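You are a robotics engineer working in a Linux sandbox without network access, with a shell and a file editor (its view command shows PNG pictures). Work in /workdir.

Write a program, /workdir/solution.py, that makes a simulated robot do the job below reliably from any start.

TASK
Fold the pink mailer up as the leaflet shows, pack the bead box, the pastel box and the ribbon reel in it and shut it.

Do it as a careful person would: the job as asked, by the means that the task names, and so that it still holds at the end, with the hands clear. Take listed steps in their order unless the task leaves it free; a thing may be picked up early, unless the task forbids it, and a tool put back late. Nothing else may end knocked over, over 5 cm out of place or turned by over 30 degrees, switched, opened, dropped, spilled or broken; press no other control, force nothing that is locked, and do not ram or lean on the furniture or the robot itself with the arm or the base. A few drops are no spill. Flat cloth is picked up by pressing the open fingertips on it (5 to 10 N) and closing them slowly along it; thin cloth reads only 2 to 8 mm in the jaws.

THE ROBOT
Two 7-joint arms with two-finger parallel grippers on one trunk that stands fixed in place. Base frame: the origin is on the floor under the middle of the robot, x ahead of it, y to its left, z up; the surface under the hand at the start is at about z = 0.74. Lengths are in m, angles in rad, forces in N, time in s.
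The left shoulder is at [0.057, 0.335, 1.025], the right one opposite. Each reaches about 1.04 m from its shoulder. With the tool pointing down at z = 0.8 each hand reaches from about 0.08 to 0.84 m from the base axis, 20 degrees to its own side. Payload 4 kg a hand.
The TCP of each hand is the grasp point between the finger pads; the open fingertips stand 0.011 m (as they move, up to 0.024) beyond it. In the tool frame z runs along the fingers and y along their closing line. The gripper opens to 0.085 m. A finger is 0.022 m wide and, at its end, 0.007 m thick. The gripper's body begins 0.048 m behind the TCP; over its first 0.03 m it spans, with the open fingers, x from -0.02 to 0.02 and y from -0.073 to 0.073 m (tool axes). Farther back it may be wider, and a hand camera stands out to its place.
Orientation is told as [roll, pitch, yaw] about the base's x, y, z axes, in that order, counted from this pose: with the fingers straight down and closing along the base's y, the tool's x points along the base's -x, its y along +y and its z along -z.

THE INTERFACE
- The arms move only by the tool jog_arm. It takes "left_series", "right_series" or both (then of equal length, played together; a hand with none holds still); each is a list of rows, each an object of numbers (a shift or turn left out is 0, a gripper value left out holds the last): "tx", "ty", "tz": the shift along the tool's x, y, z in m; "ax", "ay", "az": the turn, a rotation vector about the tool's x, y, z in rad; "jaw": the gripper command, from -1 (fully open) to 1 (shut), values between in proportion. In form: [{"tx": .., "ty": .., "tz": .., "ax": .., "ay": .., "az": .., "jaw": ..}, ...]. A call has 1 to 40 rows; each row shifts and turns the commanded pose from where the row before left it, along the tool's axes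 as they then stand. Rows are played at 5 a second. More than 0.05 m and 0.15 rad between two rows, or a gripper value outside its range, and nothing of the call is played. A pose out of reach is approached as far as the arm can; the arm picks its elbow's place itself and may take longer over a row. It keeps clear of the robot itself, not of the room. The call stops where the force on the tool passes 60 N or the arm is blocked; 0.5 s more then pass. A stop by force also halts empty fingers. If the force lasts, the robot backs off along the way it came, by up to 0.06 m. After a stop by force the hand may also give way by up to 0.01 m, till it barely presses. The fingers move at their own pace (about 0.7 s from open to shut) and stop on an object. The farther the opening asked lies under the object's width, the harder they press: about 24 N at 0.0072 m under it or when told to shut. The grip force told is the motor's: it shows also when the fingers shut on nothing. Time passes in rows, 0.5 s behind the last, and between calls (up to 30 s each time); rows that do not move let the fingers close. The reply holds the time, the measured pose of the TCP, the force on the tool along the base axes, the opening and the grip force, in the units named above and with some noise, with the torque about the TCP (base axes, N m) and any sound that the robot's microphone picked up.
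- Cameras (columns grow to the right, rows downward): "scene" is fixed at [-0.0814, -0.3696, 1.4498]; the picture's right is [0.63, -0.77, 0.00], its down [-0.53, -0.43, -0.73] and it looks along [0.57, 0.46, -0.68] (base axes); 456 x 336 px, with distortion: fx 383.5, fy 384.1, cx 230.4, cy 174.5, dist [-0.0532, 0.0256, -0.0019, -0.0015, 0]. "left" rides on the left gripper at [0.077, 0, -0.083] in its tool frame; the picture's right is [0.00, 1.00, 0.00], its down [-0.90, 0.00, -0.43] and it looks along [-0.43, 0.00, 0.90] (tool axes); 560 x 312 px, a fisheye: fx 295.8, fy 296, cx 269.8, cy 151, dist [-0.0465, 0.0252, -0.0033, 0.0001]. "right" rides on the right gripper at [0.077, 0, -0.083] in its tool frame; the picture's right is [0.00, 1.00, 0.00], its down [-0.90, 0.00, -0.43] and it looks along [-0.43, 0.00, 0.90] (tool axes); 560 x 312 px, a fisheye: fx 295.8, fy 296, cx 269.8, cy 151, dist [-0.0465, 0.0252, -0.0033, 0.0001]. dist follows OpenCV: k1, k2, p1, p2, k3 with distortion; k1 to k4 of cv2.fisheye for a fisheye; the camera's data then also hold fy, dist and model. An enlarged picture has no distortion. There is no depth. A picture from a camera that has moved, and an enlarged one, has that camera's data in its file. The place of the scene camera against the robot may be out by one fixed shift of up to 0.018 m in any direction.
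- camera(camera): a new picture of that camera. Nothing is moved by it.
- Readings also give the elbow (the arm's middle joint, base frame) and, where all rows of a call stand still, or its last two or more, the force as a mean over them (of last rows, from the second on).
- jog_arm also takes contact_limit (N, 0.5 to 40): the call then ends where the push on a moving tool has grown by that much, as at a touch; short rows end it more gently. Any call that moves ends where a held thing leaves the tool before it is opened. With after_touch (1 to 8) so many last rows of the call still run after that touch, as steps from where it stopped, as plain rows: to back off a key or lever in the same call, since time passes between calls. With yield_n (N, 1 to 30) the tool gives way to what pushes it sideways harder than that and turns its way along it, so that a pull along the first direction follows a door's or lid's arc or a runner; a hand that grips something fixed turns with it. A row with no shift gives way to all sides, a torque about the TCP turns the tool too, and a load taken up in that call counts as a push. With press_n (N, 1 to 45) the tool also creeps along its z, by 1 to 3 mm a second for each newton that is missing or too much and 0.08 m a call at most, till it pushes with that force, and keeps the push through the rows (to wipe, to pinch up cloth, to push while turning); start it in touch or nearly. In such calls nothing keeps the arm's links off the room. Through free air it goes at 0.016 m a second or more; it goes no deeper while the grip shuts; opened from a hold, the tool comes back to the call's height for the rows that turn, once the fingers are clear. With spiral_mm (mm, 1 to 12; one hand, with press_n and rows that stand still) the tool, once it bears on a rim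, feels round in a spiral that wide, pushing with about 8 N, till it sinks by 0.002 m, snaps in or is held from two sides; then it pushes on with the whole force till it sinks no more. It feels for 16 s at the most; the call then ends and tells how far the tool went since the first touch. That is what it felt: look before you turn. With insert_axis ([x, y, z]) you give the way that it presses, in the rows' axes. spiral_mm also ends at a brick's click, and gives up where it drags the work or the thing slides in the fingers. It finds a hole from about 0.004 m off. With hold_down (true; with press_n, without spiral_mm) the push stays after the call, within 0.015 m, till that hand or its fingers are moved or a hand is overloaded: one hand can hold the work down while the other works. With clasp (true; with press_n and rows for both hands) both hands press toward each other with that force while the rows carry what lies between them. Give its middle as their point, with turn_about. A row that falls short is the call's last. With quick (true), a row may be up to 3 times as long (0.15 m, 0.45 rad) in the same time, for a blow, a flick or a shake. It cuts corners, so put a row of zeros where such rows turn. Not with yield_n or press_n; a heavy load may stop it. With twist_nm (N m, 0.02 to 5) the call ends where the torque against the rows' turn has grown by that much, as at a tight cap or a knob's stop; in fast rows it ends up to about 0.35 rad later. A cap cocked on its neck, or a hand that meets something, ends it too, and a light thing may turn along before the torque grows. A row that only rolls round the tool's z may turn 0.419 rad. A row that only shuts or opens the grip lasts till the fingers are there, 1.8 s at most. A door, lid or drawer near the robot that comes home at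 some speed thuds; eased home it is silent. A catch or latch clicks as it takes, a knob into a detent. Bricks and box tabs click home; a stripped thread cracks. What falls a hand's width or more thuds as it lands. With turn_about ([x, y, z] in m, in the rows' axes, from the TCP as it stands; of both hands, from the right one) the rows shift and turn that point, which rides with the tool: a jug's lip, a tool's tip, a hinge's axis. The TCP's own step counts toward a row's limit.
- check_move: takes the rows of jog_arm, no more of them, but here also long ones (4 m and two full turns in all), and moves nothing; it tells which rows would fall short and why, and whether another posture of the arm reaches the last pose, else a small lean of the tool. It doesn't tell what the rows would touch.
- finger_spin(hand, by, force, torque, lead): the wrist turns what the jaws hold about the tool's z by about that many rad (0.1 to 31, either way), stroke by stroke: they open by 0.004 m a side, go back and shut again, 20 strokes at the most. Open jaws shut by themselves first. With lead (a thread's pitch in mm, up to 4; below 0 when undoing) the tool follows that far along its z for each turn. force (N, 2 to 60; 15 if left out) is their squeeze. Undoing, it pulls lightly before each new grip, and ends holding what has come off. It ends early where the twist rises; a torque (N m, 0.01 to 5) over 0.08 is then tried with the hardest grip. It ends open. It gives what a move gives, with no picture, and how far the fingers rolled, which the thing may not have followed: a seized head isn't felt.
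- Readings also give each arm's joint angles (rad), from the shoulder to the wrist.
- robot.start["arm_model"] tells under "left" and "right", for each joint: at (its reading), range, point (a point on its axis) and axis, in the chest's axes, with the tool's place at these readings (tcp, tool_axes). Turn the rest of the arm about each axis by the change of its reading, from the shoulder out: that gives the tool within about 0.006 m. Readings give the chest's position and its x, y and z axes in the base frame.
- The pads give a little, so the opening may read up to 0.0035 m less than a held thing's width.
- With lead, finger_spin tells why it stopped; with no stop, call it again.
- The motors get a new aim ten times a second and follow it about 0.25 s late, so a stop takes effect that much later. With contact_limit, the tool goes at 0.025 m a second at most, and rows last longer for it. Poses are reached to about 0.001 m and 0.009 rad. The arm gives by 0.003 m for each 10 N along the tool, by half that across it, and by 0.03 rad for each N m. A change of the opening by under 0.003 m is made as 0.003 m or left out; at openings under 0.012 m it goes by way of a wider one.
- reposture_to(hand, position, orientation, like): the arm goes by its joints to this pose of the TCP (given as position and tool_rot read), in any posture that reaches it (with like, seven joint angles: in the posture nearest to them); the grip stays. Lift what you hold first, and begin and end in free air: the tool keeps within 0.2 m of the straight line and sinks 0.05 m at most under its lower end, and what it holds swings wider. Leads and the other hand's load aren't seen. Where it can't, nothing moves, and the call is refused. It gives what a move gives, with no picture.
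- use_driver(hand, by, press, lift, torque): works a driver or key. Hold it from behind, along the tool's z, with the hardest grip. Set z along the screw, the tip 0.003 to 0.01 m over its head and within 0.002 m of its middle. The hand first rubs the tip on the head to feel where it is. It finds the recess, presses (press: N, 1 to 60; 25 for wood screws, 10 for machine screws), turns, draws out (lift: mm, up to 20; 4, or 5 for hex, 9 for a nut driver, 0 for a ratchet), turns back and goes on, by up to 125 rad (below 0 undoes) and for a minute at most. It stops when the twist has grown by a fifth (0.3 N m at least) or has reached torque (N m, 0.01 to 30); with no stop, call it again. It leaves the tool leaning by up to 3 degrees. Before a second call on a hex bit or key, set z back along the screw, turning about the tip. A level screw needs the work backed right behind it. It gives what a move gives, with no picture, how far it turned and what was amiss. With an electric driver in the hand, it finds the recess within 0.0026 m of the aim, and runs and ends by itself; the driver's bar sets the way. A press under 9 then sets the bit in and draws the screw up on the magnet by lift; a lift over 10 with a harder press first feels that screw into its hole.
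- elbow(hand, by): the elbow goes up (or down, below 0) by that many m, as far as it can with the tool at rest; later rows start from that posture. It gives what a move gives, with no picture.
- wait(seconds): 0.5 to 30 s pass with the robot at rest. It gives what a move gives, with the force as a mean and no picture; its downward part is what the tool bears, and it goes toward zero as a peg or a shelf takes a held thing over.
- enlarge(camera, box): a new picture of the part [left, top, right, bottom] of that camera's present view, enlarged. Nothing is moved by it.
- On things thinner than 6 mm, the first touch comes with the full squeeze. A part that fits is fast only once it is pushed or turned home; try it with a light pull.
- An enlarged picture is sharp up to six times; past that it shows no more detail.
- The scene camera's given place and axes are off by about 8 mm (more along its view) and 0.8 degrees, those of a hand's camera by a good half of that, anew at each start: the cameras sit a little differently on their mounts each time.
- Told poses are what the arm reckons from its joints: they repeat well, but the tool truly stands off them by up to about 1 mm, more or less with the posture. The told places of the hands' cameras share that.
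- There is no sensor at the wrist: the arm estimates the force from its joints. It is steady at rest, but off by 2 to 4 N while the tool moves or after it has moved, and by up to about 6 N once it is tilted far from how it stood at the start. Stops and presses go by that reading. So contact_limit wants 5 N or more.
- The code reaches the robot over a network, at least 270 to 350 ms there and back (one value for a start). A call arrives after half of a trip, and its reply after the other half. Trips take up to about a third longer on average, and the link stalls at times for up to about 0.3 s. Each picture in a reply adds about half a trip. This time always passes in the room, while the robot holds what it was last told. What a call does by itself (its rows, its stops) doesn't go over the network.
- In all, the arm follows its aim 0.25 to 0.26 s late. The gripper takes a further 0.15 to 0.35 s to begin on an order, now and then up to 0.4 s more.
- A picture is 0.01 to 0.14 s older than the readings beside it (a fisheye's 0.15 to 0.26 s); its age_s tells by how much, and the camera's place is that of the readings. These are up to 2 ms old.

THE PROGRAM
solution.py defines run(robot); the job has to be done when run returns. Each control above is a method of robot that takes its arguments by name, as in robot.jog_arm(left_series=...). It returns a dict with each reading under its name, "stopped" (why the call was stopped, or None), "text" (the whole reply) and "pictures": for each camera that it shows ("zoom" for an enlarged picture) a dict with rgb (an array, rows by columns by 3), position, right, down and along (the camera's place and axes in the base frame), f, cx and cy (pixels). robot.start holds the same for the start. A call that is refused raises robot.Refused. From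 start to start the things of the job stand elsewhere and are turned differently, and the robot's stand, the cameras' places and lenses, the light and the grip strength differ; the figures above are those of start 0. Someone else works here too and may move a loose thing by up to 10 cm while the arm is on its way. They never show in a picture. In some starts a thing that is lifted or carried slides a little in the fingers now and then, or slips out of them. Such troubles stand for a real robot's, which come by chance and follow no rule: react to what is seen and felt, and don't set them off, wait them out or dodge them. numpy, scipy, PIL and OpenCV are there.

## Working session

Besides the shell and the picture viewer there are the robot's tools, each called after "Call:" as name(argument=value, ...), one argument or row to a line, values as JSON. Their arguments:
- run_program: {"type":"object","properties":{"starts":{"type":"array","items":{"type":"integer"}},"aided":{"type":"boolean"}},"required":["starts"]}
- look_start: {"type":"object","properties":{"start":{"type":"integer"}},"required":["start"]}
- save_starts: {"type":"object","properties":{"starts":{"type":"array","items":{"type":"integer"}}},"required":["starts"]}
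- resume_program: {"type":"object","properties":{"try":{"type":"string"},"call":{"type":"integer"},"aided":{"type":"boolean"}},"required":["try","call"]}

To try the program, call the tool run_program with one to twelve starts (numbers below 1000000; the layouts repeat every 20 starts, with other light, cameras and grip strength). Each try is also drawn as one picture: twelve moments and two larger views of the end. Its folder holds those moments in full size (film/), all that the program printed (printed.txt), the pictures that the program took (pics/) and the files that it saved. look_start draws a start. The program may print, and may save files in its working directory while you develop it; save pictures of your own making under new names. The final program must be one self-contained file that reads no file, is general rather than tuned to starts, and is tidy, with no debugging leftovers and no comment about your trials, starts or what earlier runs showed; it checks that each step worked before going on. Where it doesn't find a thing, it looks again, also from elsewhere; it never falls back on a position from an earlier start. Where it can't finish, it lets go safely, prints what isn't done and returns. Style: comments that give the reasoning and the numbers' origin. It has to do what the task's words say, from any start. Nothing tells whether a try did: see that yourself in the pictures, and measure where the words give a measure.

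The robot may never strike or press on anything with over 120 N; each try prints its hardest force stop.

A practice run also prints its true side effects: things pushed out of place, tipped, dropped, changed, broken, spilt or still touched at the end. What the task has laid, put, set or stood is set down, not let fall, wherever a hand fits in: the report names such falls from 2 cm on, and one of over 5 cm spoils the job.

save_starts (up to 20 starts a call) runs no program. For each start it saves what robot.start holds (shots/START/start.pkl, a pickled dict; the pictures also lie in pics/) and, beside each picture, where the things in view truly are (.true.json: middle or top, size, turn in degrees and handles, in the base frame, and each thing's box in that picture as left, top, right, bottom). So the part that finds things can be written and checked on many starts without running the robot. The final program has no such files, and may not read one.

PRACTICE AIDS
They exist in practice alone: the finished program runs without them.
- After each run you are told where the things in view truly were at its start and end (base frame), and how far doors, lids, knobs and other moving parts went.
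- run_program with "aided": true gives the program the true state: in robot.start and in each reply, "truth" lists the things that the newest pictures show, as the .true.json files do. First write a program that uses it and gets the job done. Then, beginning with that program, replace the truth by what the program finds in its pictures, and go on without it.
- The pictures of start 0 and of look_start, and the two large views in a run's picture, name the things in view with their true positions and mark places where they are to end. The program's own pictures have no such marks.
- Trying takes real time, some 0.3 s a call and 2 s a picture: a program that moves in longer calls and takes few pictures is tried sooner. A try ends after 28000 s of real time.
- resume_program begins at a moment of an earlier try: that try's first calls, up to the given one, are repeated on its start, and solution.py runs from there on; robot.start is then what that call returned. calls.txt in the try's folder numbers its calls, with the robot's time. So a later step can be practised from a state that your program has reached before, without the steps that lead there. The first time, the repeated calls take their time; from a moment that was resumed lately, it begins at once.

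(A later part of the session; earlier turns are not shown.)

Call:
resume_program(
  try="031_start11",
  call=181,
  aided=true,
)

```text
start 11: the program ran to its end; ended at 462 s after 19 calls; force stops 1, the hardest at 60 N; side effects: none; picture: runs/032_start11/film.png
truly, at the start (base frame, m): pink mailer middle [0.406, 0.041, 0.741], turned -82.0 degrees; bead box middle [0.427, -0.313, 0.749], turned 42.0 degrees; pink mailer inside top [0.41, 0.041, 0.743], turned -82.0 degrees; pastel box middle [0.556, 0.334, 0.748], turned -3.0 degrees; ribbon reel middle [0.589, -0.267, 0.749], turned 51.0 degrees; pink mailer left back ear middle [0.479, 0.168, 0.741], turned to 0.0 degrees (shut 90.0, open 0.0); pink mailer left lid wing middle [0.57, 0.169, 0.741], turned to 0.0 degrees (shut 90.0, open 0.0); pink mailer left outer wall middle [0.389, 0.165, 0.741], turned to -0.0 degrees (shut 90.0, open 0.0); pink mailer left wall top middle [0.385, 0.199, 0.741], turned to 0.0 degrees (shut 90.0, open 0.0); pink mailer left inner wall middle [0.38, 0.233, 0.741], turned to 0.0 degrees (shut 90.0, open 0.0); pink mailer back wall middle [0.495, 0.053, 0.741], turned to -0.0 degrees (shut 90.0, open 0.0); pink mailer lid middle [0.584, 0.064, 0.741], turned to -0.0 degrees (shut 90.0, open 0.0); pink mailer tuck flap middle [0.668, 0.076, 0.741], turned to -0.0 degrees (shut 90.0, open 0.0); pink mailer right inner wall middle [0.431, -0.152, 0.741], turned to 0.0 degrees (shut 90.0, open 0.0); pink mailer left front ear middle [0.302, 0.144, 0.741], turned to -0.0 degrees (shut 90.0, open 0.0); pink mailer right wall top middle [0.427, -0.118, 0.741], turned to 0.0 degrees (shut 90.0, open 0.0)
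truly, at the end (base frame, m): pink mailer middle [0.452, 0.004, 0.741], turned -92.0 degrees; bead box middle [0.48, 0.037, 0.764], turned -26.0 degrees; pink mailer inside top [0.456, 0.004, 0.743], turned -92.0 degrees; pink mailer tuck flap middle [0.389, 0.006, 0.864], turned to 47.1 degrees (shut 90.0, open 0.0); pink mailer lid middle [0.463, 0.003, 0.837], turned to 53.8 degrees (shut 90.0, open 0.0); pink mailer right lid wing middle [0.446, -0.079, 0.819], turned to 88.2 degrees (shut 90.0, open 0.0); pink mailer front wall middle [0.393, 0.006, 0.773], turned to 90.5 degrees (shut 90.0, open 0.0); pink mailer right wall top middle [0.449, -0.086, 0.805], turned to 83.5 degrees (shut 90.0, open 0.0); pink mailer left lid wing middle [0.451, 0.085, 0.819], turned to 91.0 degrees (shut 90.0, open 0.0); pink mailer right front ear middle [0.417, -0.085, 0.771], turned to 89.5 degrees (shut 90.0, open 0.0); pink mailer right inner wall middle [0.449, -0.083, 0.774], turned to 95.8 degrees (shut 90.0, open 0.0); pink mailer left wall top middle [0.455, 0.094, 0.805], turned to 85.9 degrees (shut 90.0, open 0.0); pink mailer right outer wall middle [0.449, -0.09, 0.773], turned to 89.6 degrees (shut 90.0, open 0.0); pink mailer left front ear middle [0.423, 0.095, 0.771], turned to 89.5 degrees (shut 90.0, open 0.0); pink mailer back wall middle [0.511, 0.002, 0.773], turned to 91.2 degrees (shut 90.0, open 0.0); pink mailer left inner wall middle [0.455, 0.09, 0.774], turned to 93.4 degrees (shut 90.0, open 0.0)
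truly, parts that move: pink mailer left back ear turns from 90 (shut) to 0 (open) degrees: 0 at the start, 0 to 90 on the way, 89.5 at the end; pink mailer left lid wing turns from 90 (shut) to 0 (open) degrees: 0 at the start, 0 to 159.3 on the way, 91 at the end; pink mailer left outer wall turns from 90 (shut) to 0 (open) degrees: -0 at the start, -0 to 90.4 on the way, 89.6 at the end; pink mailer left wall top turns from 90 (shut) to 0 (open) degrees: 0 at the start, 0 to 99.6 on the way, 85.9 at the end; pink mailer left inner wall turns from 90 (shut) to 0 (open) degrees: 0 at the start, 0 to 109.2 on the way, 93.4 at the end; pink mailer back wall turns from 90 (shut) to 0 (open) degrees: -0 at the start, -0 to 91.2 on the way, 91.2 at the end; pink mailer lid turns from 90 (shut) to 0 (open) degrees: -0 at the start, -2.9 to 86.2 on the way, 53.8 at the end; pink mailer tuck flap turns from 90 (shut) to 0 (open) degrees: -0 at the start, -0 to 108.2 on the way, 47.1 at the end
#0 start t=417.8 fL 1,1,3 fR -1,0,-0 | M 451,1,0 y0 t0 | FW90 LLW91 LWT86 RLW85 RWT84 TF54
#3 holding t=426.3 fL 1,1,15 fR -1,0,2 | M 451,1,0 y0 t0 | BW89 FW90 LLW91 LWT86 RLW85 RWT84 TF54
#5 lid 36 t=None fL 1,2,16 fR 3,2,4 | M 451,1,0 y0 t0 | BW91 FW90 LLW100 LWT86 LID50 RLW88 RWT84 TF54
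#8 lid free t=437.4 fL 1,2,2 fR 1,-0,1 | M 451,1,0 y0 t0 | BW91 FW90 LLW91 LWT86 LID24 RLW85 RWT84 TF54
#10 vee 35 t=None fL -0,1,3 fR -1,1,4 | M 466,4,0 y0 t0 | BW91 FW90 LLW91 LWT86 LID58 RLW88 RWT84 TF76
#12 vee 18 t=None fL 0,1,3 fR 1,0,2 | M 470,4,0 y0 t0 | BW91 FW90 LLW91 LWT86 LID73 RLW89 RWT84 TF69
#14 down t=None fL 1,1,3 fR 2,-1,8 | M 453,4,0 y-2 t0 | BW91 FW90 LLW91 LWT86 LID86 RLW89 RWT84 TF48
#17 let go t=None fL 1,1,3 fR 1,1,0 | M 452,4,0 y-2 t0 | BW91 FW90 LLW91 LWT86 LID54 RLW88 RWT84 TF47
#19 end t=None fL 1,1,3 fR 0,1,0 | M 452,4,0 y-2 t0 | BW91 FW90 LLW91 LWT86 LID54 RLW88 RWT84 TF47
```

```bash
cd /workdir; ls; ls src dev runs | head -120
```

```text
__pycache__
dev
log.txt
pics
runs
shots
solution.py
src
start0
dev:
a.png
b.png
cam.py
chk.py
d1.py
d2.py
d3.py
d4.py
d5.py
e1.py
e10.py
e2.py
e3.py
e4.py
e5.py
e6.py
e7.py
e8.py
e9.py
fake.py
geo.py
kin.py
leaf.png
lib0.py
m1.png
m1.py
m2.py
m3.py
mk.sh
scenes0.png
scenes1.png
t1.py
t2.py
wrap.py

runs:
002_start19
003_start11
004_start11
005_start11
006_start11
007_start11
008_start11
009_start11
009_start4
010_start11
010_start31
010_start51
010_start71
011_start11
011_start31
012_start11
012_start31
013_start11
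013_start21
013_start51
013_start71
014_start11
014_start31
015_start11
015_start31
015_start51
015_start71
016_start11
016_start31
017_start11
018_start11
018_start31
018_start51
018_start71
019_start11
019_start31
020_start11
020_start3
021_start11
021_start3
022_start11
022_start3
023_start11
023_start23
024_start11
025_start11
026_start11
026_start31
027_start11
027_start31
028_start31
029_start11
030_start11
031_start11
032_start11

src:
a_base.py
c_fold.py
```

```bash
cd /workdir; cat src/a_base.py
```

```text
import re

import numpy as np
import cv2
from scipy import ndimage, optimize
from scipy.spatial.transform import Rotation

# All lengths in this file are mm and all angles degrees; metres and radians appear only in Arms.
HANDS = ("left", "right")
SIDE = {"left": 1, "right": -1}
OTHER = {"left": "right", "right": "left"}
FINGERS_DOWN = np.diag([-1.0, 1.0, -1.0])


class Trouble(Exception):
    """A step has failed and could not be put right."""


class Slipped(Trouble):
    """What a hand held is no longer between its fingers."""


def vec(*parts):
    return np.array(parts, float)


def sin(a):
    return np.sin(np.radians(a))


def cos(a):
    return np.cos(np.radians(a))


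def wrap(a):
    return (a + 180) % 360 - 180


def turned(axis, angle):
    return Rotation.from_rotvec(np.asarray(axis, float) * angle, degrees=True).as_matrix()


def yawed(angle):
    return turned((0, 0, 1), angle)


# ---------------------------------------------------------------------------------------------
# Hand poses
#
# A pose is [x, y, z, yaw, lean_x, lean_y, gap]: the point midway between the fingertips' ends,
# the turn about the fingers, how far the wrist is tipped toward +x and +y, and the opening.
# Yaw is not wrapped, so that going from pose to pose winds the wrist the way it can go.
# At yaw 0 the jaws close along y and the camera is on the robot's side.
# ---------------------------------------------------------------------------------------------

def pose(x, y, z, yaw=0, lean=(0, 0), gap=0):
    return vec(x, y, z, yaw, lean[0], lean[1], gap)


def axes(p):
    return turned((-p[5], p[4], 0), 1) @ yawed(p[3]) @ FINGERS_DOWN


def attitude(tool_axes, near_yaw):
    """Yaw and lean of given tool axes."""
    up = -tool_axes[:, 2]
    lean = up[:2] / max(np.hypot(*up[:2]), 1e-9) * np.degrees(np.arctan2(np.hypot(*up[:2]), up[2]))
    flat = turned((-lean[1], lean[0], 0), -1) @ tool_axes @ FINGERS_DOWN
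    return vec(near_yaw + wrap(np.degrees(np.arctan2(flat[1, 0], flat[0, 0])) - near_yaw), *lean)


def tip_length(gap):
    """The fingers swing on 57 mm links: their ends lie 23.6 mm beyond the TCP when shut, 11 open."""
    return np.sqrt(57.15 ** 2 - (max(gap, 0) / 2 - 6.3) ** 2) - 33.2


def shifted(p, x=0, y=0, z=0, gap=None):
    q = p + vec(x, y, z, 0, 0, 0, 0)
    if gap is not None:
        q[6] = gap
    return q


def withdrawn(p, by, gap=None):
    """The pose drawn back along the fingers."""
    return shifted(p, *(-by * axes(p)[:, 2]), gap=gap)


def swung(p, about, axis, angle):
    """The pose turned about a line."""
    turn = turned(axis, angle)
    return vec(*(about + turn @ (p[:3] - about)), *attitude(turn @ axes(p), p[3]), p[6])


def mirrored(p, side):
    """Steps are written for the left side (side 1) and mirrored for the right (-1)."""
    return p * vec(1, side, 1, side, 1, side, 1)


def with_point(local, at, yaw=0, lean=(0, 0), gap=0):
    """The pose that puts a point of the fingers (tool axes, from between their ends) at a place."""
    p = pose(*at, yaw, lean, gap)
    return shifted(p, *(-axes(p) @ np.asarray(local, float)))


# The shut fingers' end is 22 x 14 mm; 5.5 mm behind it their backs make it 25 mm thick.
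TIP_CORNERS = np.array([(x, s * y, z) for x in (-11, 11) for s in (-1, 1) for y, z in ((7, 0), (12.5, -5.5))])


def touching(point, normal, yaw=0, lean=(0, 0)):
    """The pose in which the shut fingertips just touch a face (normal pointing out) over a point."""
    p = pose(*point, yaw, lean)
    return shifted(p, *(normal * np.max(-TIP_CORNERS @ axes(p).T @ normal)))


def ramp(t, knots, values):
    """Piecewise linear blend of values (numbers or tuples) given at the knots."""
    values = np.asarray(values, float)
    if values.ndim == 1:
        return float(np.interp(t, knots, values))
    return np.array([np.interp(t, knots, column) for column in values.T])


class Arms:
    """Plays poses (base frame) on the robot and keeps its latest readings."""

    def __init__(self, robot):
        self.robot = robot
        self.at = {h: pose(0, 0, 0) for h in HANDS}
        self.force = {}
        self.holding = {}
        self.heard = ""
        self.read(robot.start)
        self.aim = {h: self.at[h].copy() for h in HANDS}

    def read(self, reply):
        self.reply = reply
        self.heard += reply.get("heard", "")
        for h in HANDS:
            if h + "_position" in reply:
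                tool = Rotation.from_euler("xyz", reply[h + "_tool_rot"]).as_matrix() @ FINGERS_DOWN
                gap = 1000 * reply[h + "_finger_gap"]
                tips = 1000 * np.array(reply[h + "_position"]) + tool[:, 2] * tip_length(gap)
                near = self.aim[h][3] if hasattr(self, "aim") else 0
                self.at[h] = vec(*tips, *attitude(tool, near), gap)
                self.force[h] = np.array(reply[h + "_force"])
        return reply

    @staticmethod
    def tcp(p):
        tool = axes(p)
        return p[:3] - tool[:, 2] * tip_length(p[6]), tool

    def row(self, a, b):
        (p, tool), (q, then) = self.tcp(a), self.tcp(b)
        values = [*(tool.T @ (q - p) / 1000), *Rotation.from_matrix(tool.T @ then).as_rotvec(),
                  np.clip(1 - b[6] / 42.5, -1, 1)]
        return {k: float(v) for k, v in zip(("tx", "ty", "tz", "ax", "ay", "az", "jaw"), values)}

    def pieces(self, a, b, step, turn):
        """Rows needed from a to b. A pure roll may go faster (0.419 rad a row)."""
        d = b - a
        if np.abs(d[[0, 1, 2, 4, 5, 6]]).max() < 1e-6:
            return max(1, int(np.ceil(abs(d[3]) / (2.7 * turn))))
        for n in range(1, 400):
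            rows = [self.row(a + d * t, a + d * (t + 1 / n)) for t in (0, 0.5 - 0.5 / n, 1 - 1 / n)]
            if abs(d[3]) / n < 20 and all(np.linalg.norm([r["tx"], r["ty"], r["tz"]]) * 1000 <= step and
                   np.degrees(np.linalg.norm([r["ax"], r["ay"], r["az"]])) <= turn for r in rows):
                return n
        return n

    def play(self, ways, step=40, turn=7.5, **options):
        """Moves hands through lists of poses, in step with each other. Returns why it stopped, if so."""
        length = max(len(w) for w in ways.values())
        ways = {h: [self.aim[h]] + list(w) + [w[-1]] * (length - len(w)) for h, w in ways.items()}
        paths = {h: [w[0]] for h, w in ways.items()}
        for i in range(length):
            n = max(self.pieces(w[i], w[i + 1], step, turn) for w in ways.values())
            for h, w in ways.items():
                paths[h] += [w[i] + (w[i + 1] - w[i]) * (k + 1) / n for k in range(n)]
        paths = {h: p[1:] for h, p in paths.items()}
        while any(paths.values()):
            rows = {h + "_series": [self.row(a, b) for a, b in zip([self.aim[h]] + p, p[:40])] for h, p in paths.items()}
            reply = self.robot.jog_arm(**rows, **options)
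            stopped, done = reply["stopped"], 40
            # Card that slides along a closing finger passes for a lost grip: the move just goes on.
            if stopped and "left the tool" in stopped:
                stopped, done = None, int(re.search(r"row (\d+)", stopped).group(1))
            for h, path in paths.items():
                self.aim[h] = path[:done][-1].copy()
            self.read(reply)
            for h in paths:
                if reply["stopped"] or "press_n" in options:
                    self.settle(h, 1)
                paths[h] = paths[h][done:]
            self.check_grips()
            if stopped:
                return stopped
        return None

    def check_grips(self):
        for hand, least in list(self.holding.items()):
            if self.at[hand][6] < least:
                del self.holding[hand]
                raise Slipped("the %s hand has lost its hold" % hand)

    def settle(self, hand, share):
        """Takes the reached pose for the commanded one, which the robot resets at stops and limits."""
        self.aim[hand][:6] += share * (self.at[hand] - self.aim[hand])[:6]

    def travel(self, ways, step=40):
        """A move that ends in free air, where the reached pose shows the true command."""
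        for attempt in range(3):
            stopped = self.play(ways, step)
            off = {h: np.linalg.norm(self.at[h][:3] - w[-1][:3]) for h, w in ways.items()}
            for h in ways:
                self.settle(h, 1 if off[h] > 2 else 0.4)
            if stopped:
                raise Trouble("a move was stopped: " + stopped)
            ways = {h: w[-1:] for h, w in ways.items() if off[h] > 2.5}
            if not ways:
                return
        raise Trouble("a pose is out of reach")

    def straighten(self, hand, p):
        """Goes to a pose in the usual elbow-up posture, with the wrist wound as the yaw says."""
        position, tool = self.tcp(shifted(p, gap=self.at[hand][6]))
        like = [-0.5, 0.5, -0.85, 1.5, 0.35, 1.25, float(2.7 - np.radians(SIDE[hand] * p[3]))]
        reply = self.robot.reposture_to(
            hand=hand, position=[float(c) / 1000 for c in position], like=like,
            orientation=[float(c) for c in Rotation.from_matrix(tool @ FINGERS_DOWN).as_euler("xyz")])
        self.aim[hand][:6] = p[:6]
        self.read(reply)
        self.settle(hand, 0.4)

    def feel(self, hand, target, limit=6):
        """Moves toward a pose until something is touched; tells whether that happened."""
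        return bool(self.play({hand: [target]}, step=4, contact_limit=limit))

    def press(self, hand, newtons, drift=(0, 0)):
        """Presses straight down and keeps doing so while the other hand works."""
        p = self.aim[hand]
        down = [float(c) for c in axes(p).T @ vec(0, 0, -1)]
        self.play({hand: [shifted(p, drift[0] * k / 3, drift[1] * k / 3) for k in (1, 2, 3)]},
                  press_n=newtons, hold_down=True, insert_axis=down)

    def wait(self, seconds):
        self.read(self.robot.wait(seconds=seconds))

    def picture(self, camera):
        return self.read(self.robot.camera(camera=camera))["pictures"][camera]


# ---------------------------------------------------------------------------------------------
# The mailer
#
# Its frame lies on the table under the middle of the floor panel, x toward the lid, y to the
# left. The outline was measured on overhead pictures of the flat blank. The card is 3 mm thick
# and hinges in its middle plane.
# ---------------------------------------------------------------------------------------------

CARD = 3.0
WALL_X, LID_X, TUCK_X, END_X = 58.8, 122.0, 236.1, 291.0
EAR_Y, WING_Y, OUTER_Y, TOP_Y, INNER_Y, FLAP_Y = 90.0, 82.0, 93.3, 156.3, 163.1, 222.5
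RIM = 66.0


def panel_table():
    """name: (parent, a point of the hinge, its axis, outline in the flat blank)"""
    def both(half):
        return half + [(x, -y) for x, y in half[::-1]]

    def across(half, side):
        return [(x, y * side) for x, y in half + [(-x, y) for x, y in half[::-1]]]

    notch = [(-LID_X + 10 * cos(a), 10 * sin(a)) for a in (90, 60, 30, 0)]
    corner = [(END_X - 22 + 22 * cos(a), 55 + 22 * sin(a)) for a in (90, 67.5, 45, 22.5, 0)]
    ear = [(120.5, 90), (118.5, 119), (104, 144), (66, 144), (62, 140), (61.5, 90)]
    wing = [(124, 82), (131, 103), (148, 121), (172, 135), (209, 135), (228, 82)]
    inner = [(56, INNER_Y), (53, FLAP_Y), (42, FLAP_Y), (41, 226), (21, 226), (20, FLAP_Y)]
    table = {
        "floor": (None, (0, 0), (0, 1, 0), both([(-WALL_X, OUTER_Y), (WALL_X, OUTER_Y)])),
        "front": ("floor", (-WALL_X, 0), (0, 1, 0), both([(-WALL_X, EAR_Y), (-LID_X, EAR_Y)] + notch)),
        "back": ("floor", (WALL_X, 0), (0, -1, 0), both([(WALL_X, EAR_Y), (LID_X, EAR_Y)])),
        "lid": ("back", (LID_X, 0), (0, -1, 0), both([(LID_X, WING_Y), (TUCK_X, WING_Y)])),
        "tuck": ("lid", (TUCK_X, 0), (0, -1, 0), both([(TUCK_X, 77)] + corner)),
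    }
    for name, s in SIDE.items():
        axis = (s, 0, 0)
        table[name + " front ear"] = ("front", (0, s * EAR_Y), axis, [(-x, s * y) for x, y in ear])
        table[name + " back ear"] = ("back", (0, s * EAR_Y), axis, [(x, s * y) for x, y in ear])
        table[name + " wing"] = ("lid", (0, s * WING_Y), axis, [(x, s * y) for x, y in wing])
        table[name + " outer"] = ("floor", (0, s * OUTER_Y), axis, across([(60, OUTER_Y), (60, TOP_Y)], s))
        table[name + " top"] = (name + " outer", (0, s * TOP_Y), axis, across([(58, TOP_Y), (58, INNER_Y)], s))
        table[name + " inner"] = (name + " top", (0, s * INNER_Y), axis, across(inner, s))
    return table


PANELS = panel_table()


def panel_places(folds):
    """Turn and shift of each panel, from the flat blank to the mailer folded by these angles."""
    places = {}
    for name, (parent, point, axis, _) in PANELS.items():
        turn, shift = places[parent] if parent else (np.eye(3), np.zeros(3))
        hinge, fold = vec(*point, CARD / 2), turned(axis, folds.get(name, 0))
        places[name] = (turn @ fold, turn @ (hinge - fold @ hinge) + shift)
    return places


def outer_face(name, x, y, folds):
    """Where a point of the blank's underside is once folded, and the way that face then looks."""
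    turn, shift = panel_places(folds)[name]
    return turn @ vec(x, y, 0) + shift, -turn[:, 2]


class Mailer:
    """Where the mailer is taken to stand and how far it is folded."""

    def __init__(self, x, y, yaw, table):
        self.x, self.y, self.yaw, self.table = x, y, yaw, table
        self.folds = {}

    def point(self, points):
        return np.asarray(points, float) @ yawed(self.yaw).T + (self.x, self.y, self.table)

    def base(self, p, side=1):
        """A pose in the mailer's frame as one in the base frame."""
        p = mirrored(p, side)
        return vec(*self.point(p[:3]), p[3] + self.yaw, *(yawed(self.yaw)[:2, :2] @ p[4:6]), p[6])

    def local(self, p, side=1):
        back = yawed(-self.yaw)
        return mirrored(vec(*(back @ (p[:3] - (self.x, self.y, self.table))), p[3] - self.yaw,
                            *(back[:2, :2] @ p[4:6]), p[6]), side)
```

```bash
cd /workdir; cat src/c_fold.py
```

```text
# ---------------------------------------------------------------------------------------------
# The job
#
# Poses are in the mailer's frame and written for its left side: "own" is the hand of the side
# being worked on, "other" the opposite one.
# ---------------------------------------------------------------------------------------------

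PINCH = pose(-WALL_X, -30, 42, -90, (0, -25))


class Folding:
    def __init__(self, robot):
        self.arms = Arms(robot)
        self.box = None
        self.side = 1

    def hand(self, role):
        own = "left" if self.side == 1 else "right"
        return own if role == "own" else OTHER[own]

    def ways(self, roles):
        return {self.hand(r): [self.box.base(p, self.side) for p in way] for r, way in roles.items()}

    def aim(self, role):
        return self.box.local(self.arms.aim[self.hand(role)], self.side)

    def at(self, role):
        return self.box.local(self.arms.at[self.hand(role)], self.side)

    def go(self, step=40, **roles):
        """A move that ends in free air."""
        self.arms.travel(self.ways(roles), step)

    def work(self, step=20, **roles):
        """A move that ends against the card."""
        stopped = self.arms.play(self.ways(roles), step)
        if stopped:
            raise Trouble("a move was stopped: " + stopped)

    def touch(self, role, depth=25):
        """Lowers a hand till it touches; returns its height there."""
        if not self.arms.feel(self.hand(role), self.box.base(shifted(self.aim(role), z=-depth), self.side)):
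            raise Trouble("nothing was felt under the hand")
        return self.at(role)[2]

    def hold(self, role, newtons):
        self.touch(role)
        self.arms.press(self.hand(role), newtons)

    def let_go(self, role, rise=30):
        self.go(**{role: [shifted(self.aim(role), z=rise)]})

    def home(self):
        for h in HANDS:
            self.arms.straighten(h, mirrored(pose(450, 250, 1000, 30), SIDE[h]))

    def square_up(self, x, y, yaw):
        """Slides the flat blank with a fingertip in each of two opposite inside corners."""
        box = self.box
        middle = (box.yaw + yaw) / 2
        corners = [(sx, sy) for sx in (1, -1) for sy in (1, -1)]
        sx, sy = max(corners, key=lambda c: (yawed(middle) @ (71 * c[0], 151 * c[1], 0))[1])
        grips = {}
        for role, s in (("own", 1), ("other", -1)):
            quarter = round((30 * s - middle) / 90)
            half = (7, 11) if quarter % 2 else (11, 7)
            grips[role] = lambda out, z, s=s, q=quarter, h=half: pose(
                s * sx * (60 + h[0] + out), s * sy * (144 + h[1] + out), z, 90 * q)
        self.go(**{r: [g(12, 120), g(12, 12)] for r, g in grips.items()})
        height = {r: self.touch(r) - 0.5 for r in grips}
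        self.work(step=3, **{r: [g(12, height[r]), g(0.6, height[r])] for r, g in grips.items()})
        first, last = vec(box.x, box.y, box.yaw), vec(x, y, yaw)
        stops = [Mailer(*(first + (last - first) * t), box.table) for t in np.linspace(0, 1, 9)[1:]]
        self.arms.play({self.hand(r): [m.base(g(0.6, height[r])) for m in stops] for r, g in grips.items()}, step=5)
        box.x, box.y, box.yaw = last
        self.go(**{r: [g(4, height[r] + 1), g(4, 30), g(4, 150)] for r, g in grips.items()})

    def front_wall(self):
        y, reach = 30, LID_X - WALL_X - 8

        def edge(x, z, tilt=0):
            return with_point((-11, 0, 0), (x, y, z), 0, (-tilt, 0))

        def lift(table):
            return [edge(-WALL_X - reach * cos(a), table + reach * sin(a), 0.3 * a) for a in range(0, 41, 4)]

        def push(a):
            point, normal = outer_face("front", -WALL_X - 45, y, {"front": a})
            return touching(point, normal, 0, ramp(a, (50, 110, 170), ((-12, 5), (-14, 15), (-18, 15))))

        holder = pose(42, y, CARD + 14, -90, (33, 0))
        self.go(own=[edge(-LID_X - 20, 150), edge(-LID_X - 7, 40), edge(-LID_X - 7, 9)],
                other=[pose(60, -100, 150, -90), shifted(holder, z=60), holder])
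        self.hold("other", 28)
        held = self.at("other")
        table = self.touch("own")
        self.work(step=4, own=[edge(-WALL_X - reach, table - 0.5)])
        self.work(step=8, own=lift(table))
        self.note("lift 1")
        self.box.x, self.box.y, _ = self.box.point((self.at("other") - held)[:3])
        self.go(own=[edge(-LID_X - 12, 35, 6), edge(-LID_X - 12, 12), edge(-LID_X - 7, table + 0.3)])
        self.work(step=5, own=[edge(-WALL_X - reach, table)] + lift(table)[::2])
        self.note("lift 2")
        self.work(own=[push(a) for a in (55, 75, 95, 115, 130, 141)])
        self.arms.wait(9)
        self.note("held")
        self.go(own=[push(a) for a in (120, 100, 80, 65)] + [shifted(push(65), x=-5, z=90)])
        self.let_go("other")
        self.box.folds["front"] = 81
        self.note("front")

    def pinch_front(self, grip=PINCH, **also):
        """The other hand takes the front wall beside the thumb notch."""
        lean = RIM / 2 * cos(self.box.folds["front"])
        near = shifted(grip, x=-lean)
        self.go(other=[shifted(near, z=70, gap=45), shifted(near, gap=45)], **also)
        self.work(other=[near] * 3 + [grip])
        self.arms.holding[self.hand("other")] = 1.2
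        self.arms.check_grips()

    def carry(self, x, y, yaw):
        """Slides the pinched mailer to another place."""
        self.box.x, self.box.y, self.box.yaw = x, y, yaw
        self.work(other=[PINCH])

    def unpinch(self, away=(0, 0, 80)):
        self.arms.holding.pop(self.hand("other"), None)
        opened = shifted(self.aim("other"), x=-4, gap=40)
        self.go(other=[shifted(opened, x=4)] * 3 + [opened, shifted(opened, *away)])

    def back_wall(self):
        def behind(a):
            point, normal = outer_face("tuck", 252, 57, {"back": a})
            lean = ramp(a, (15, 50, 90, 150), ((0, 70), (10, 68), (18, 58), (5, 35)))
            return touching(point, normal, 25, lean)

        under = pose(248, 57, 48, 25, (0, 70))
        grip = pose(*PINCH[:4])
        rolled = shifted(swung(grip, vec(0, 0, 0), (1, 0, 0), 25), y=-15, z=125)
        self.go(other=[shifted(self.aim("other"), z=60)], own=[pose(30, 200, 180, 25, (0, 30))])
        self.pinch_front(grip, own=[shifted(under, y=110, z=80), shifted(under, y=100)])
        self.note("pinched")
        self.work(other=[shifted(grip, z=30), rolled])
        self.note("lifted")
        self.work(own=[under])
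        self.note("under")
        self.work(other=[shifted(grip, z=60), shifted(grip, z=1)])
        self.note("lowered")
        self.unpinch()
        holder = pose(-15, -45, 32, 0, (-5, -35))
        self.go(other=[shifted(holder, z=70), holder])
        self.note("released")
        self.work(step=6, other=[shifted(holder, z=-18)])
        self.hold("other", 20)
        self.note("held")
        self.work(own=[behind(a) for a in range(25, 101, 15)], step=30)
        self.note("100")
        self.go(own=[behind(a) for a in range(85, 39, -15)])
        holder = pose(-5, -145, CARD + 16, 0, (0, -35))
        self.let_go("other")
        self.go(other=[holder])
        self.hold("other", 20)
        def on(r, y, a, lean):
            return touching(*outer_face("back", WALL_X + r, y, {"back": a}), 25, lean)

        def down(a):
            return on(40 / cos(180 - a), 0, a, (12, 8))

        self.work(own=[behind(a) for a in range(55, 131, 15)] + [on(170, 35, 130, (14, 20)), down(132)], step=30)
        self.work(own=[down(self.BACK)], step=4)
        self.note("149")
        for _ in range(3):
            short = self.at("own")[2] - down(self.BACK)[2]
            self.work(own=[shifted(self.aim("own"), z=-np.clip(short, -3, 4))], step=3)
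            self.arms.wait(1.5)
            self.note(f"short {short:.1f}")
        self.note("held", True)
        self.go(own=[down(132), on(60, 10, 126, (12, 10)), on(170, 35, 124, (14, 20))] + [behind(a) for a in (120, 105, 90, 80)]
                + [shifted(behind(80), y=130), pose(90, 230, 150, 25, (10, 35))])
        self.let_go("other")
        self.box.folds["back"] = 88
        self.note("back wall")

    def ears(self):
        def push(wall, a):
            name = "left %s ear" % wall
            x = (WALL_X + 16) * (1 if wall == "back" else -1)
            point, normal = outer_face(name, x, EAR_Y + 42, {wall: 90, name: a})
            leans = {"back": ((25, 44), (0, 48), (-15, 35), (-20, 15)), "front": ((-8, 0), (-8, 15), (0, 30), (8, 25))}
            return touching(point, normal, 0, ramp(a, (0, 45, 90, 160), leans[wall]))

        for wall in ("back", "front"):
            first = push(wall, -18 if wall == "front" else -48)
            if wall == "back":
                self.go(own=[shifted(first, x=-20, y=90, z=70), shifted(first, y=45, z=8), first])
            else:
                self.go(own=[pose(-20, 140, 90, 0, (0, 15)), shifted(first, z=70), first])
            self.work(own=[push(wall, a) for a in range(-15, 166, 20)], step=12)
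            self.note(wall + " ear in")
            self.go(own=[push(wall, a) for a in (140, 120, 100, 75)] + [shifted(push(wall, 75), y=35, z=40)])
            self.note(wall + " ear")

    def right_back_wall(self):
        def behind(a):
            return touching(*outer_face("left wing", LID_X + 60, 112, {"back": a}), 10, (18, 62))

        self.go(own=[pose(-10, 190, 120, 10, (10, 55)), shifted(behind(68), y=60), behind(68)])
        self.work(own=[behind(85), behind(94)], step=6)
        self.note("upright")
        self.go(own=[behind(88), behind(82), shifted(behind(82), y=70)], step=8)
        self.note("upright")

    def side_wall(self, resume=False):
        x = -8

        def face(outer, over, reach=40):
            folds = {"left outer": outer, "left top": min(over, 90), "left inner": max(over - 90, 0)}
            return outer_face("left inner", x, INNER_Y + reach, folds)

        def astride(over, lean, slack, reach=40):
            point = face(90, over, reach)[0]
            gap = (OUTER_Y + 2 + slack - point[1]) / cos(lean)
            return with_point((0, -gap / 2, 0), point, 0, (0, lean), gap)

        def astride_shut(z, gap):
            return pose(x, 90, z, gap=gap)

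        grip = swung(PINCH, vec(-WALL_X, 0, 0), (0, -1, 0), 3)
        under = pose(x, 192, 27, 15, (0, 56))
        self.arms.heard = ""
        if not resume:
            self.go(own=[shifted(under, y=55, z=60), shifted(under, y=55)])
            self.work(other=[swung(grip, vec(0, -OUTER_Y, 0), (1, 0, 0), 15)])
            self.work(own=[under])
            self.work(other=[grip])
            self.note("under")
            self.work(own=[touching(*face(a, 0), 15 - a / 6, (0, ramp(a, (30, 60, 90), (56, 52, 40)))) for a in range(30, 91, 10)], step=15)
            self.work(own=[touching(*face(90, a), 0, (0, 40 - a / 4)) for a in (10, 20, 30, 40)], step=8)
            self.work(own=[astride(55, 26, 8)] * 3 + [astride(a, 22, s) for a, s in ((65, 10), (75, 9), (85, 6), (95, 2))], step=6)
            self.note("95", True)
        for a in range(105, 176, 10):
            reach = ramp(a, (95, 145, 175), (40, 48, 32))
            self.work(own=[astride(a, ramp(a, (95, 165), (20, 2)), 0.5, reach)] * 2, step=3)
            if a > 140: self.note("%d gap %.1f" % (a, self.at("own")[6]))
        self.work(own=[astride_shut(z, 0) for z in (33, 34, 35, 36, 37)], step=3)
        self.note("shut gap %.1f" % self.at("own")[6])
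        self.work(own=[astride_shut(28, 0)], step=2)
        self.note("dragged")
        self.work(own=[astride_shut(19, 0)], step=2)
        self.note("dragged")
        self.work(own=[astride_shut(18, 13)] * 3 + [astride_shut(12, 13)], step=2)
        self.note("eased")
        self.go(own=[astride_shut(12, 30)] * 3 + [astride_shut(80, 30)] + [astride_shut(77, 0)] * 3)
        self.note("side", True)
        self.arms.feel(self.hand("own"), self.box.base(astride_shut(55, 0), self.side), 15)
        clicked = "click" in self.arms.heard
        self.note("pressed")
        self.let_go("own", 60)
        if not clicked:
            raise Trouble("no click")

    def put_in(self, place, yaw, width, target, lean):
        """Takes a thing across its width and sets it down in the box."""
        hand = self.hand("own")
        table = self.box.table
        lean_xy = lambda a: lean * vec(cos(a), sin(a))
        low = 2.5 + 11 * abs(sin(lean))
        ahead = -8 * np.tan(np.radians(lean))
        grip = pose(place[0] + ahead * cos(yaw), place[1] + ahead * sin(yaw), table + low, yaw, lean_xy(yaw), width)
        wide = min(width + 24, 85)
        opened = withdrawn(grip, tip_length(width) - tip_length(wide), wide)
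        held = shifted(grip, gap=width - 9)
        self.arms.travel({hand: [shifted(opened, z=130), shifted(opened, z=40), opened]})
        self.arms.play({hand: [held] * 3})
        self.note("gripped %.1f" % self.arms.at[hand][6])
        self.arms.holding[hand] = width - 6
        down = pose(target[0] + ahead, target[1], CARD + low, 0, (lean, 0), width - 9)
        self.arms.travel({hand: [shifted(held, z=110)]})
        self.go(own=[pose(-15, 215, 120, 0, (lean, 0), down[6]), pose(0, 70, 110, 0, (lean, 0), down[6]), shifted(down, x=-8, z=90), shifted(down, z=40), shifted(down, z=7)])
        self.touch("own", 14)
        self.note("set down")
        del self.arms.holding[hand]
        loose = shifted(self.at("own"), z=1.5, gap=width + 7)
        self.go(own=[loose] * 3 + [shifted(loose, z=26)])

    def nudge(self, x, start, end):
        def finger(y, z):
            return pose(x, y, z, 0, (-18, 0))

        self.go(own=[finger(start, 34)] * 2 + [finger(start, 10)])
        self.work(step=6, own=[finger(end, 10)])
        self.go(own=[finger(end - 4 * np.sign(end - start), 12), finger(0, 40)])

    def leave_box(self):
        self.go(own=[shifted(self.aim("own"), x=-15, z=80), pose(-20, 170, 150, 0, (0, 15), 60)])

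    def tuck(self):
        crease = vec(WALL_X, 0, CARD / 2 + TUCK_X - WALL_X)

        def rolled(a):
            return swung(pose(WALL_X, 55, crease[2] + 25, 270, (0, 82)), crease, (0, -1, 0), a)

        wide = shifted(rolled(0), x=8, gap=70)
        self.go(own=[pose(20, 220, 220, 270, (0, 45), 70), shifted(wide, y=90), wide])
        self.work(own=[shifted(wide, gap=0)] * 4 + [rolled(0)])
        self.note("tuck gripped %.1f" % self.at("own")[6])
        self.work(own=[rolled(a) for a in range(10, 111, 10)])
        self.note("tuck rolled")
        self.work(own=[rolled(a) for a in range(100, 54, -15)])
        opened = shifted(rolled(55), gap=40)
        self.go(own=[opened] * 3 + [shifted(opened, y=130)])
        self.note("tuck")

    def wing(self):
        def push(a):
            point, normal = outer_face("left wing", LID_X + 40, WING_Y + 35, {"back": 90, "left wing": a})
            return touching(point, normal, 10, ramp(a, (0, 45, 90, 165), ((18, 62), (0, 62), (-15, 60), (-24, 56))))

        first = push(-35)
        self.go(own=[pose(30, 230, 170, 10, (0, 55)), shifted(first, y=50, z=10), first])
        self.work(own=[push(a) for a in range(-15, 166, 20)] + [push(self.WING)], step=12)
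        self.arms.wait(3)
        self.note("wing in")
        self.go(own=[push(a) for a in (145, 125, 105, 80)] + [shifted(push(80), y=60, z=20)])
        self.note("wing")

    def shut_lid(self):
        gap = self.VEE

        def face(name, along, opening, tuck=0, y=10):
            return outer_face(name, TUCK_X + along, y, {"back": 90, "lid": 90 - opening, "tuck": tuck})

        def push(opening):
            return touching(*face("lid", -25, opening, y=-40), 10, ramp(opening, (35, 90), ((15, 35), (30, 48))))

        def vee(opening, tuck):
            front = face("tuck", 28, opening, tuck)[0]
            along = optimize.brentq(lambda s: np.linalg.norm(face("lid", -s, opening)[0] - front) - gap, 0, 110)
            rear = face("lid", -along, opening)[0]
            return pose(*(front + rear) / 2, 90, (np.degrees(np.arctan2(front[2] - rear[2], rear[0] - front[0])), 0), gap)

        def last(opening):
            return with_point((0, -42.5, 0), face("lid", -ramp(opening, (0, 18), (45, gap + 2)), opening)[0], 90, (6, 0), 85)

        holder = with_point((0, -7, 0), (-33, -88, RIM + 8), 0, (0, -38))
        self.go(other=[shifted(holder, x=-20, y=-50, z=60), shifted(holder, y=-10, z=15), holder],
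                own=[pose(70, 200, 200, 10, (20, 40)), shifted(push(102), x=15, y=170), shifted(push(102), x=15), push(102)])
        self.hold("other", 16)
        self.note("holding")
        self.work(own=[push(a) for a in range(90, 35, -9)], step=12)
        self.note("lid 36", True)
        self.go(own=[push(50), push(62), push(72), shifted(push(72), x=10, y=40, z=55), pose(0, 45, 195, 90, (22, 0), gap)])
        self.go(other=[shifted(holder, z=3), withdrawn(holder, 110)])
        self.note("lid free")
        self.work(own=[vee(a, t) for a, t in ((54, 64), (46, 78), (40, 95), (35, 110))], step=10)
        self.note("vee 35", True)
        self.work(own=[vee(a, 110) for a in (29, 23, 19)], step=5)
        self.note("vee 18", True)
        self.work(own=[last(19)] * 3 + [last(a) for a in (12, 6, 0, -2)], step=5)
        self.note("down", True)
        self.arms.wait(6)
        self.let_go("own", 60)
        self.note("let go", True)
        self.arms.wait(5)
        self.note("end", True)
```

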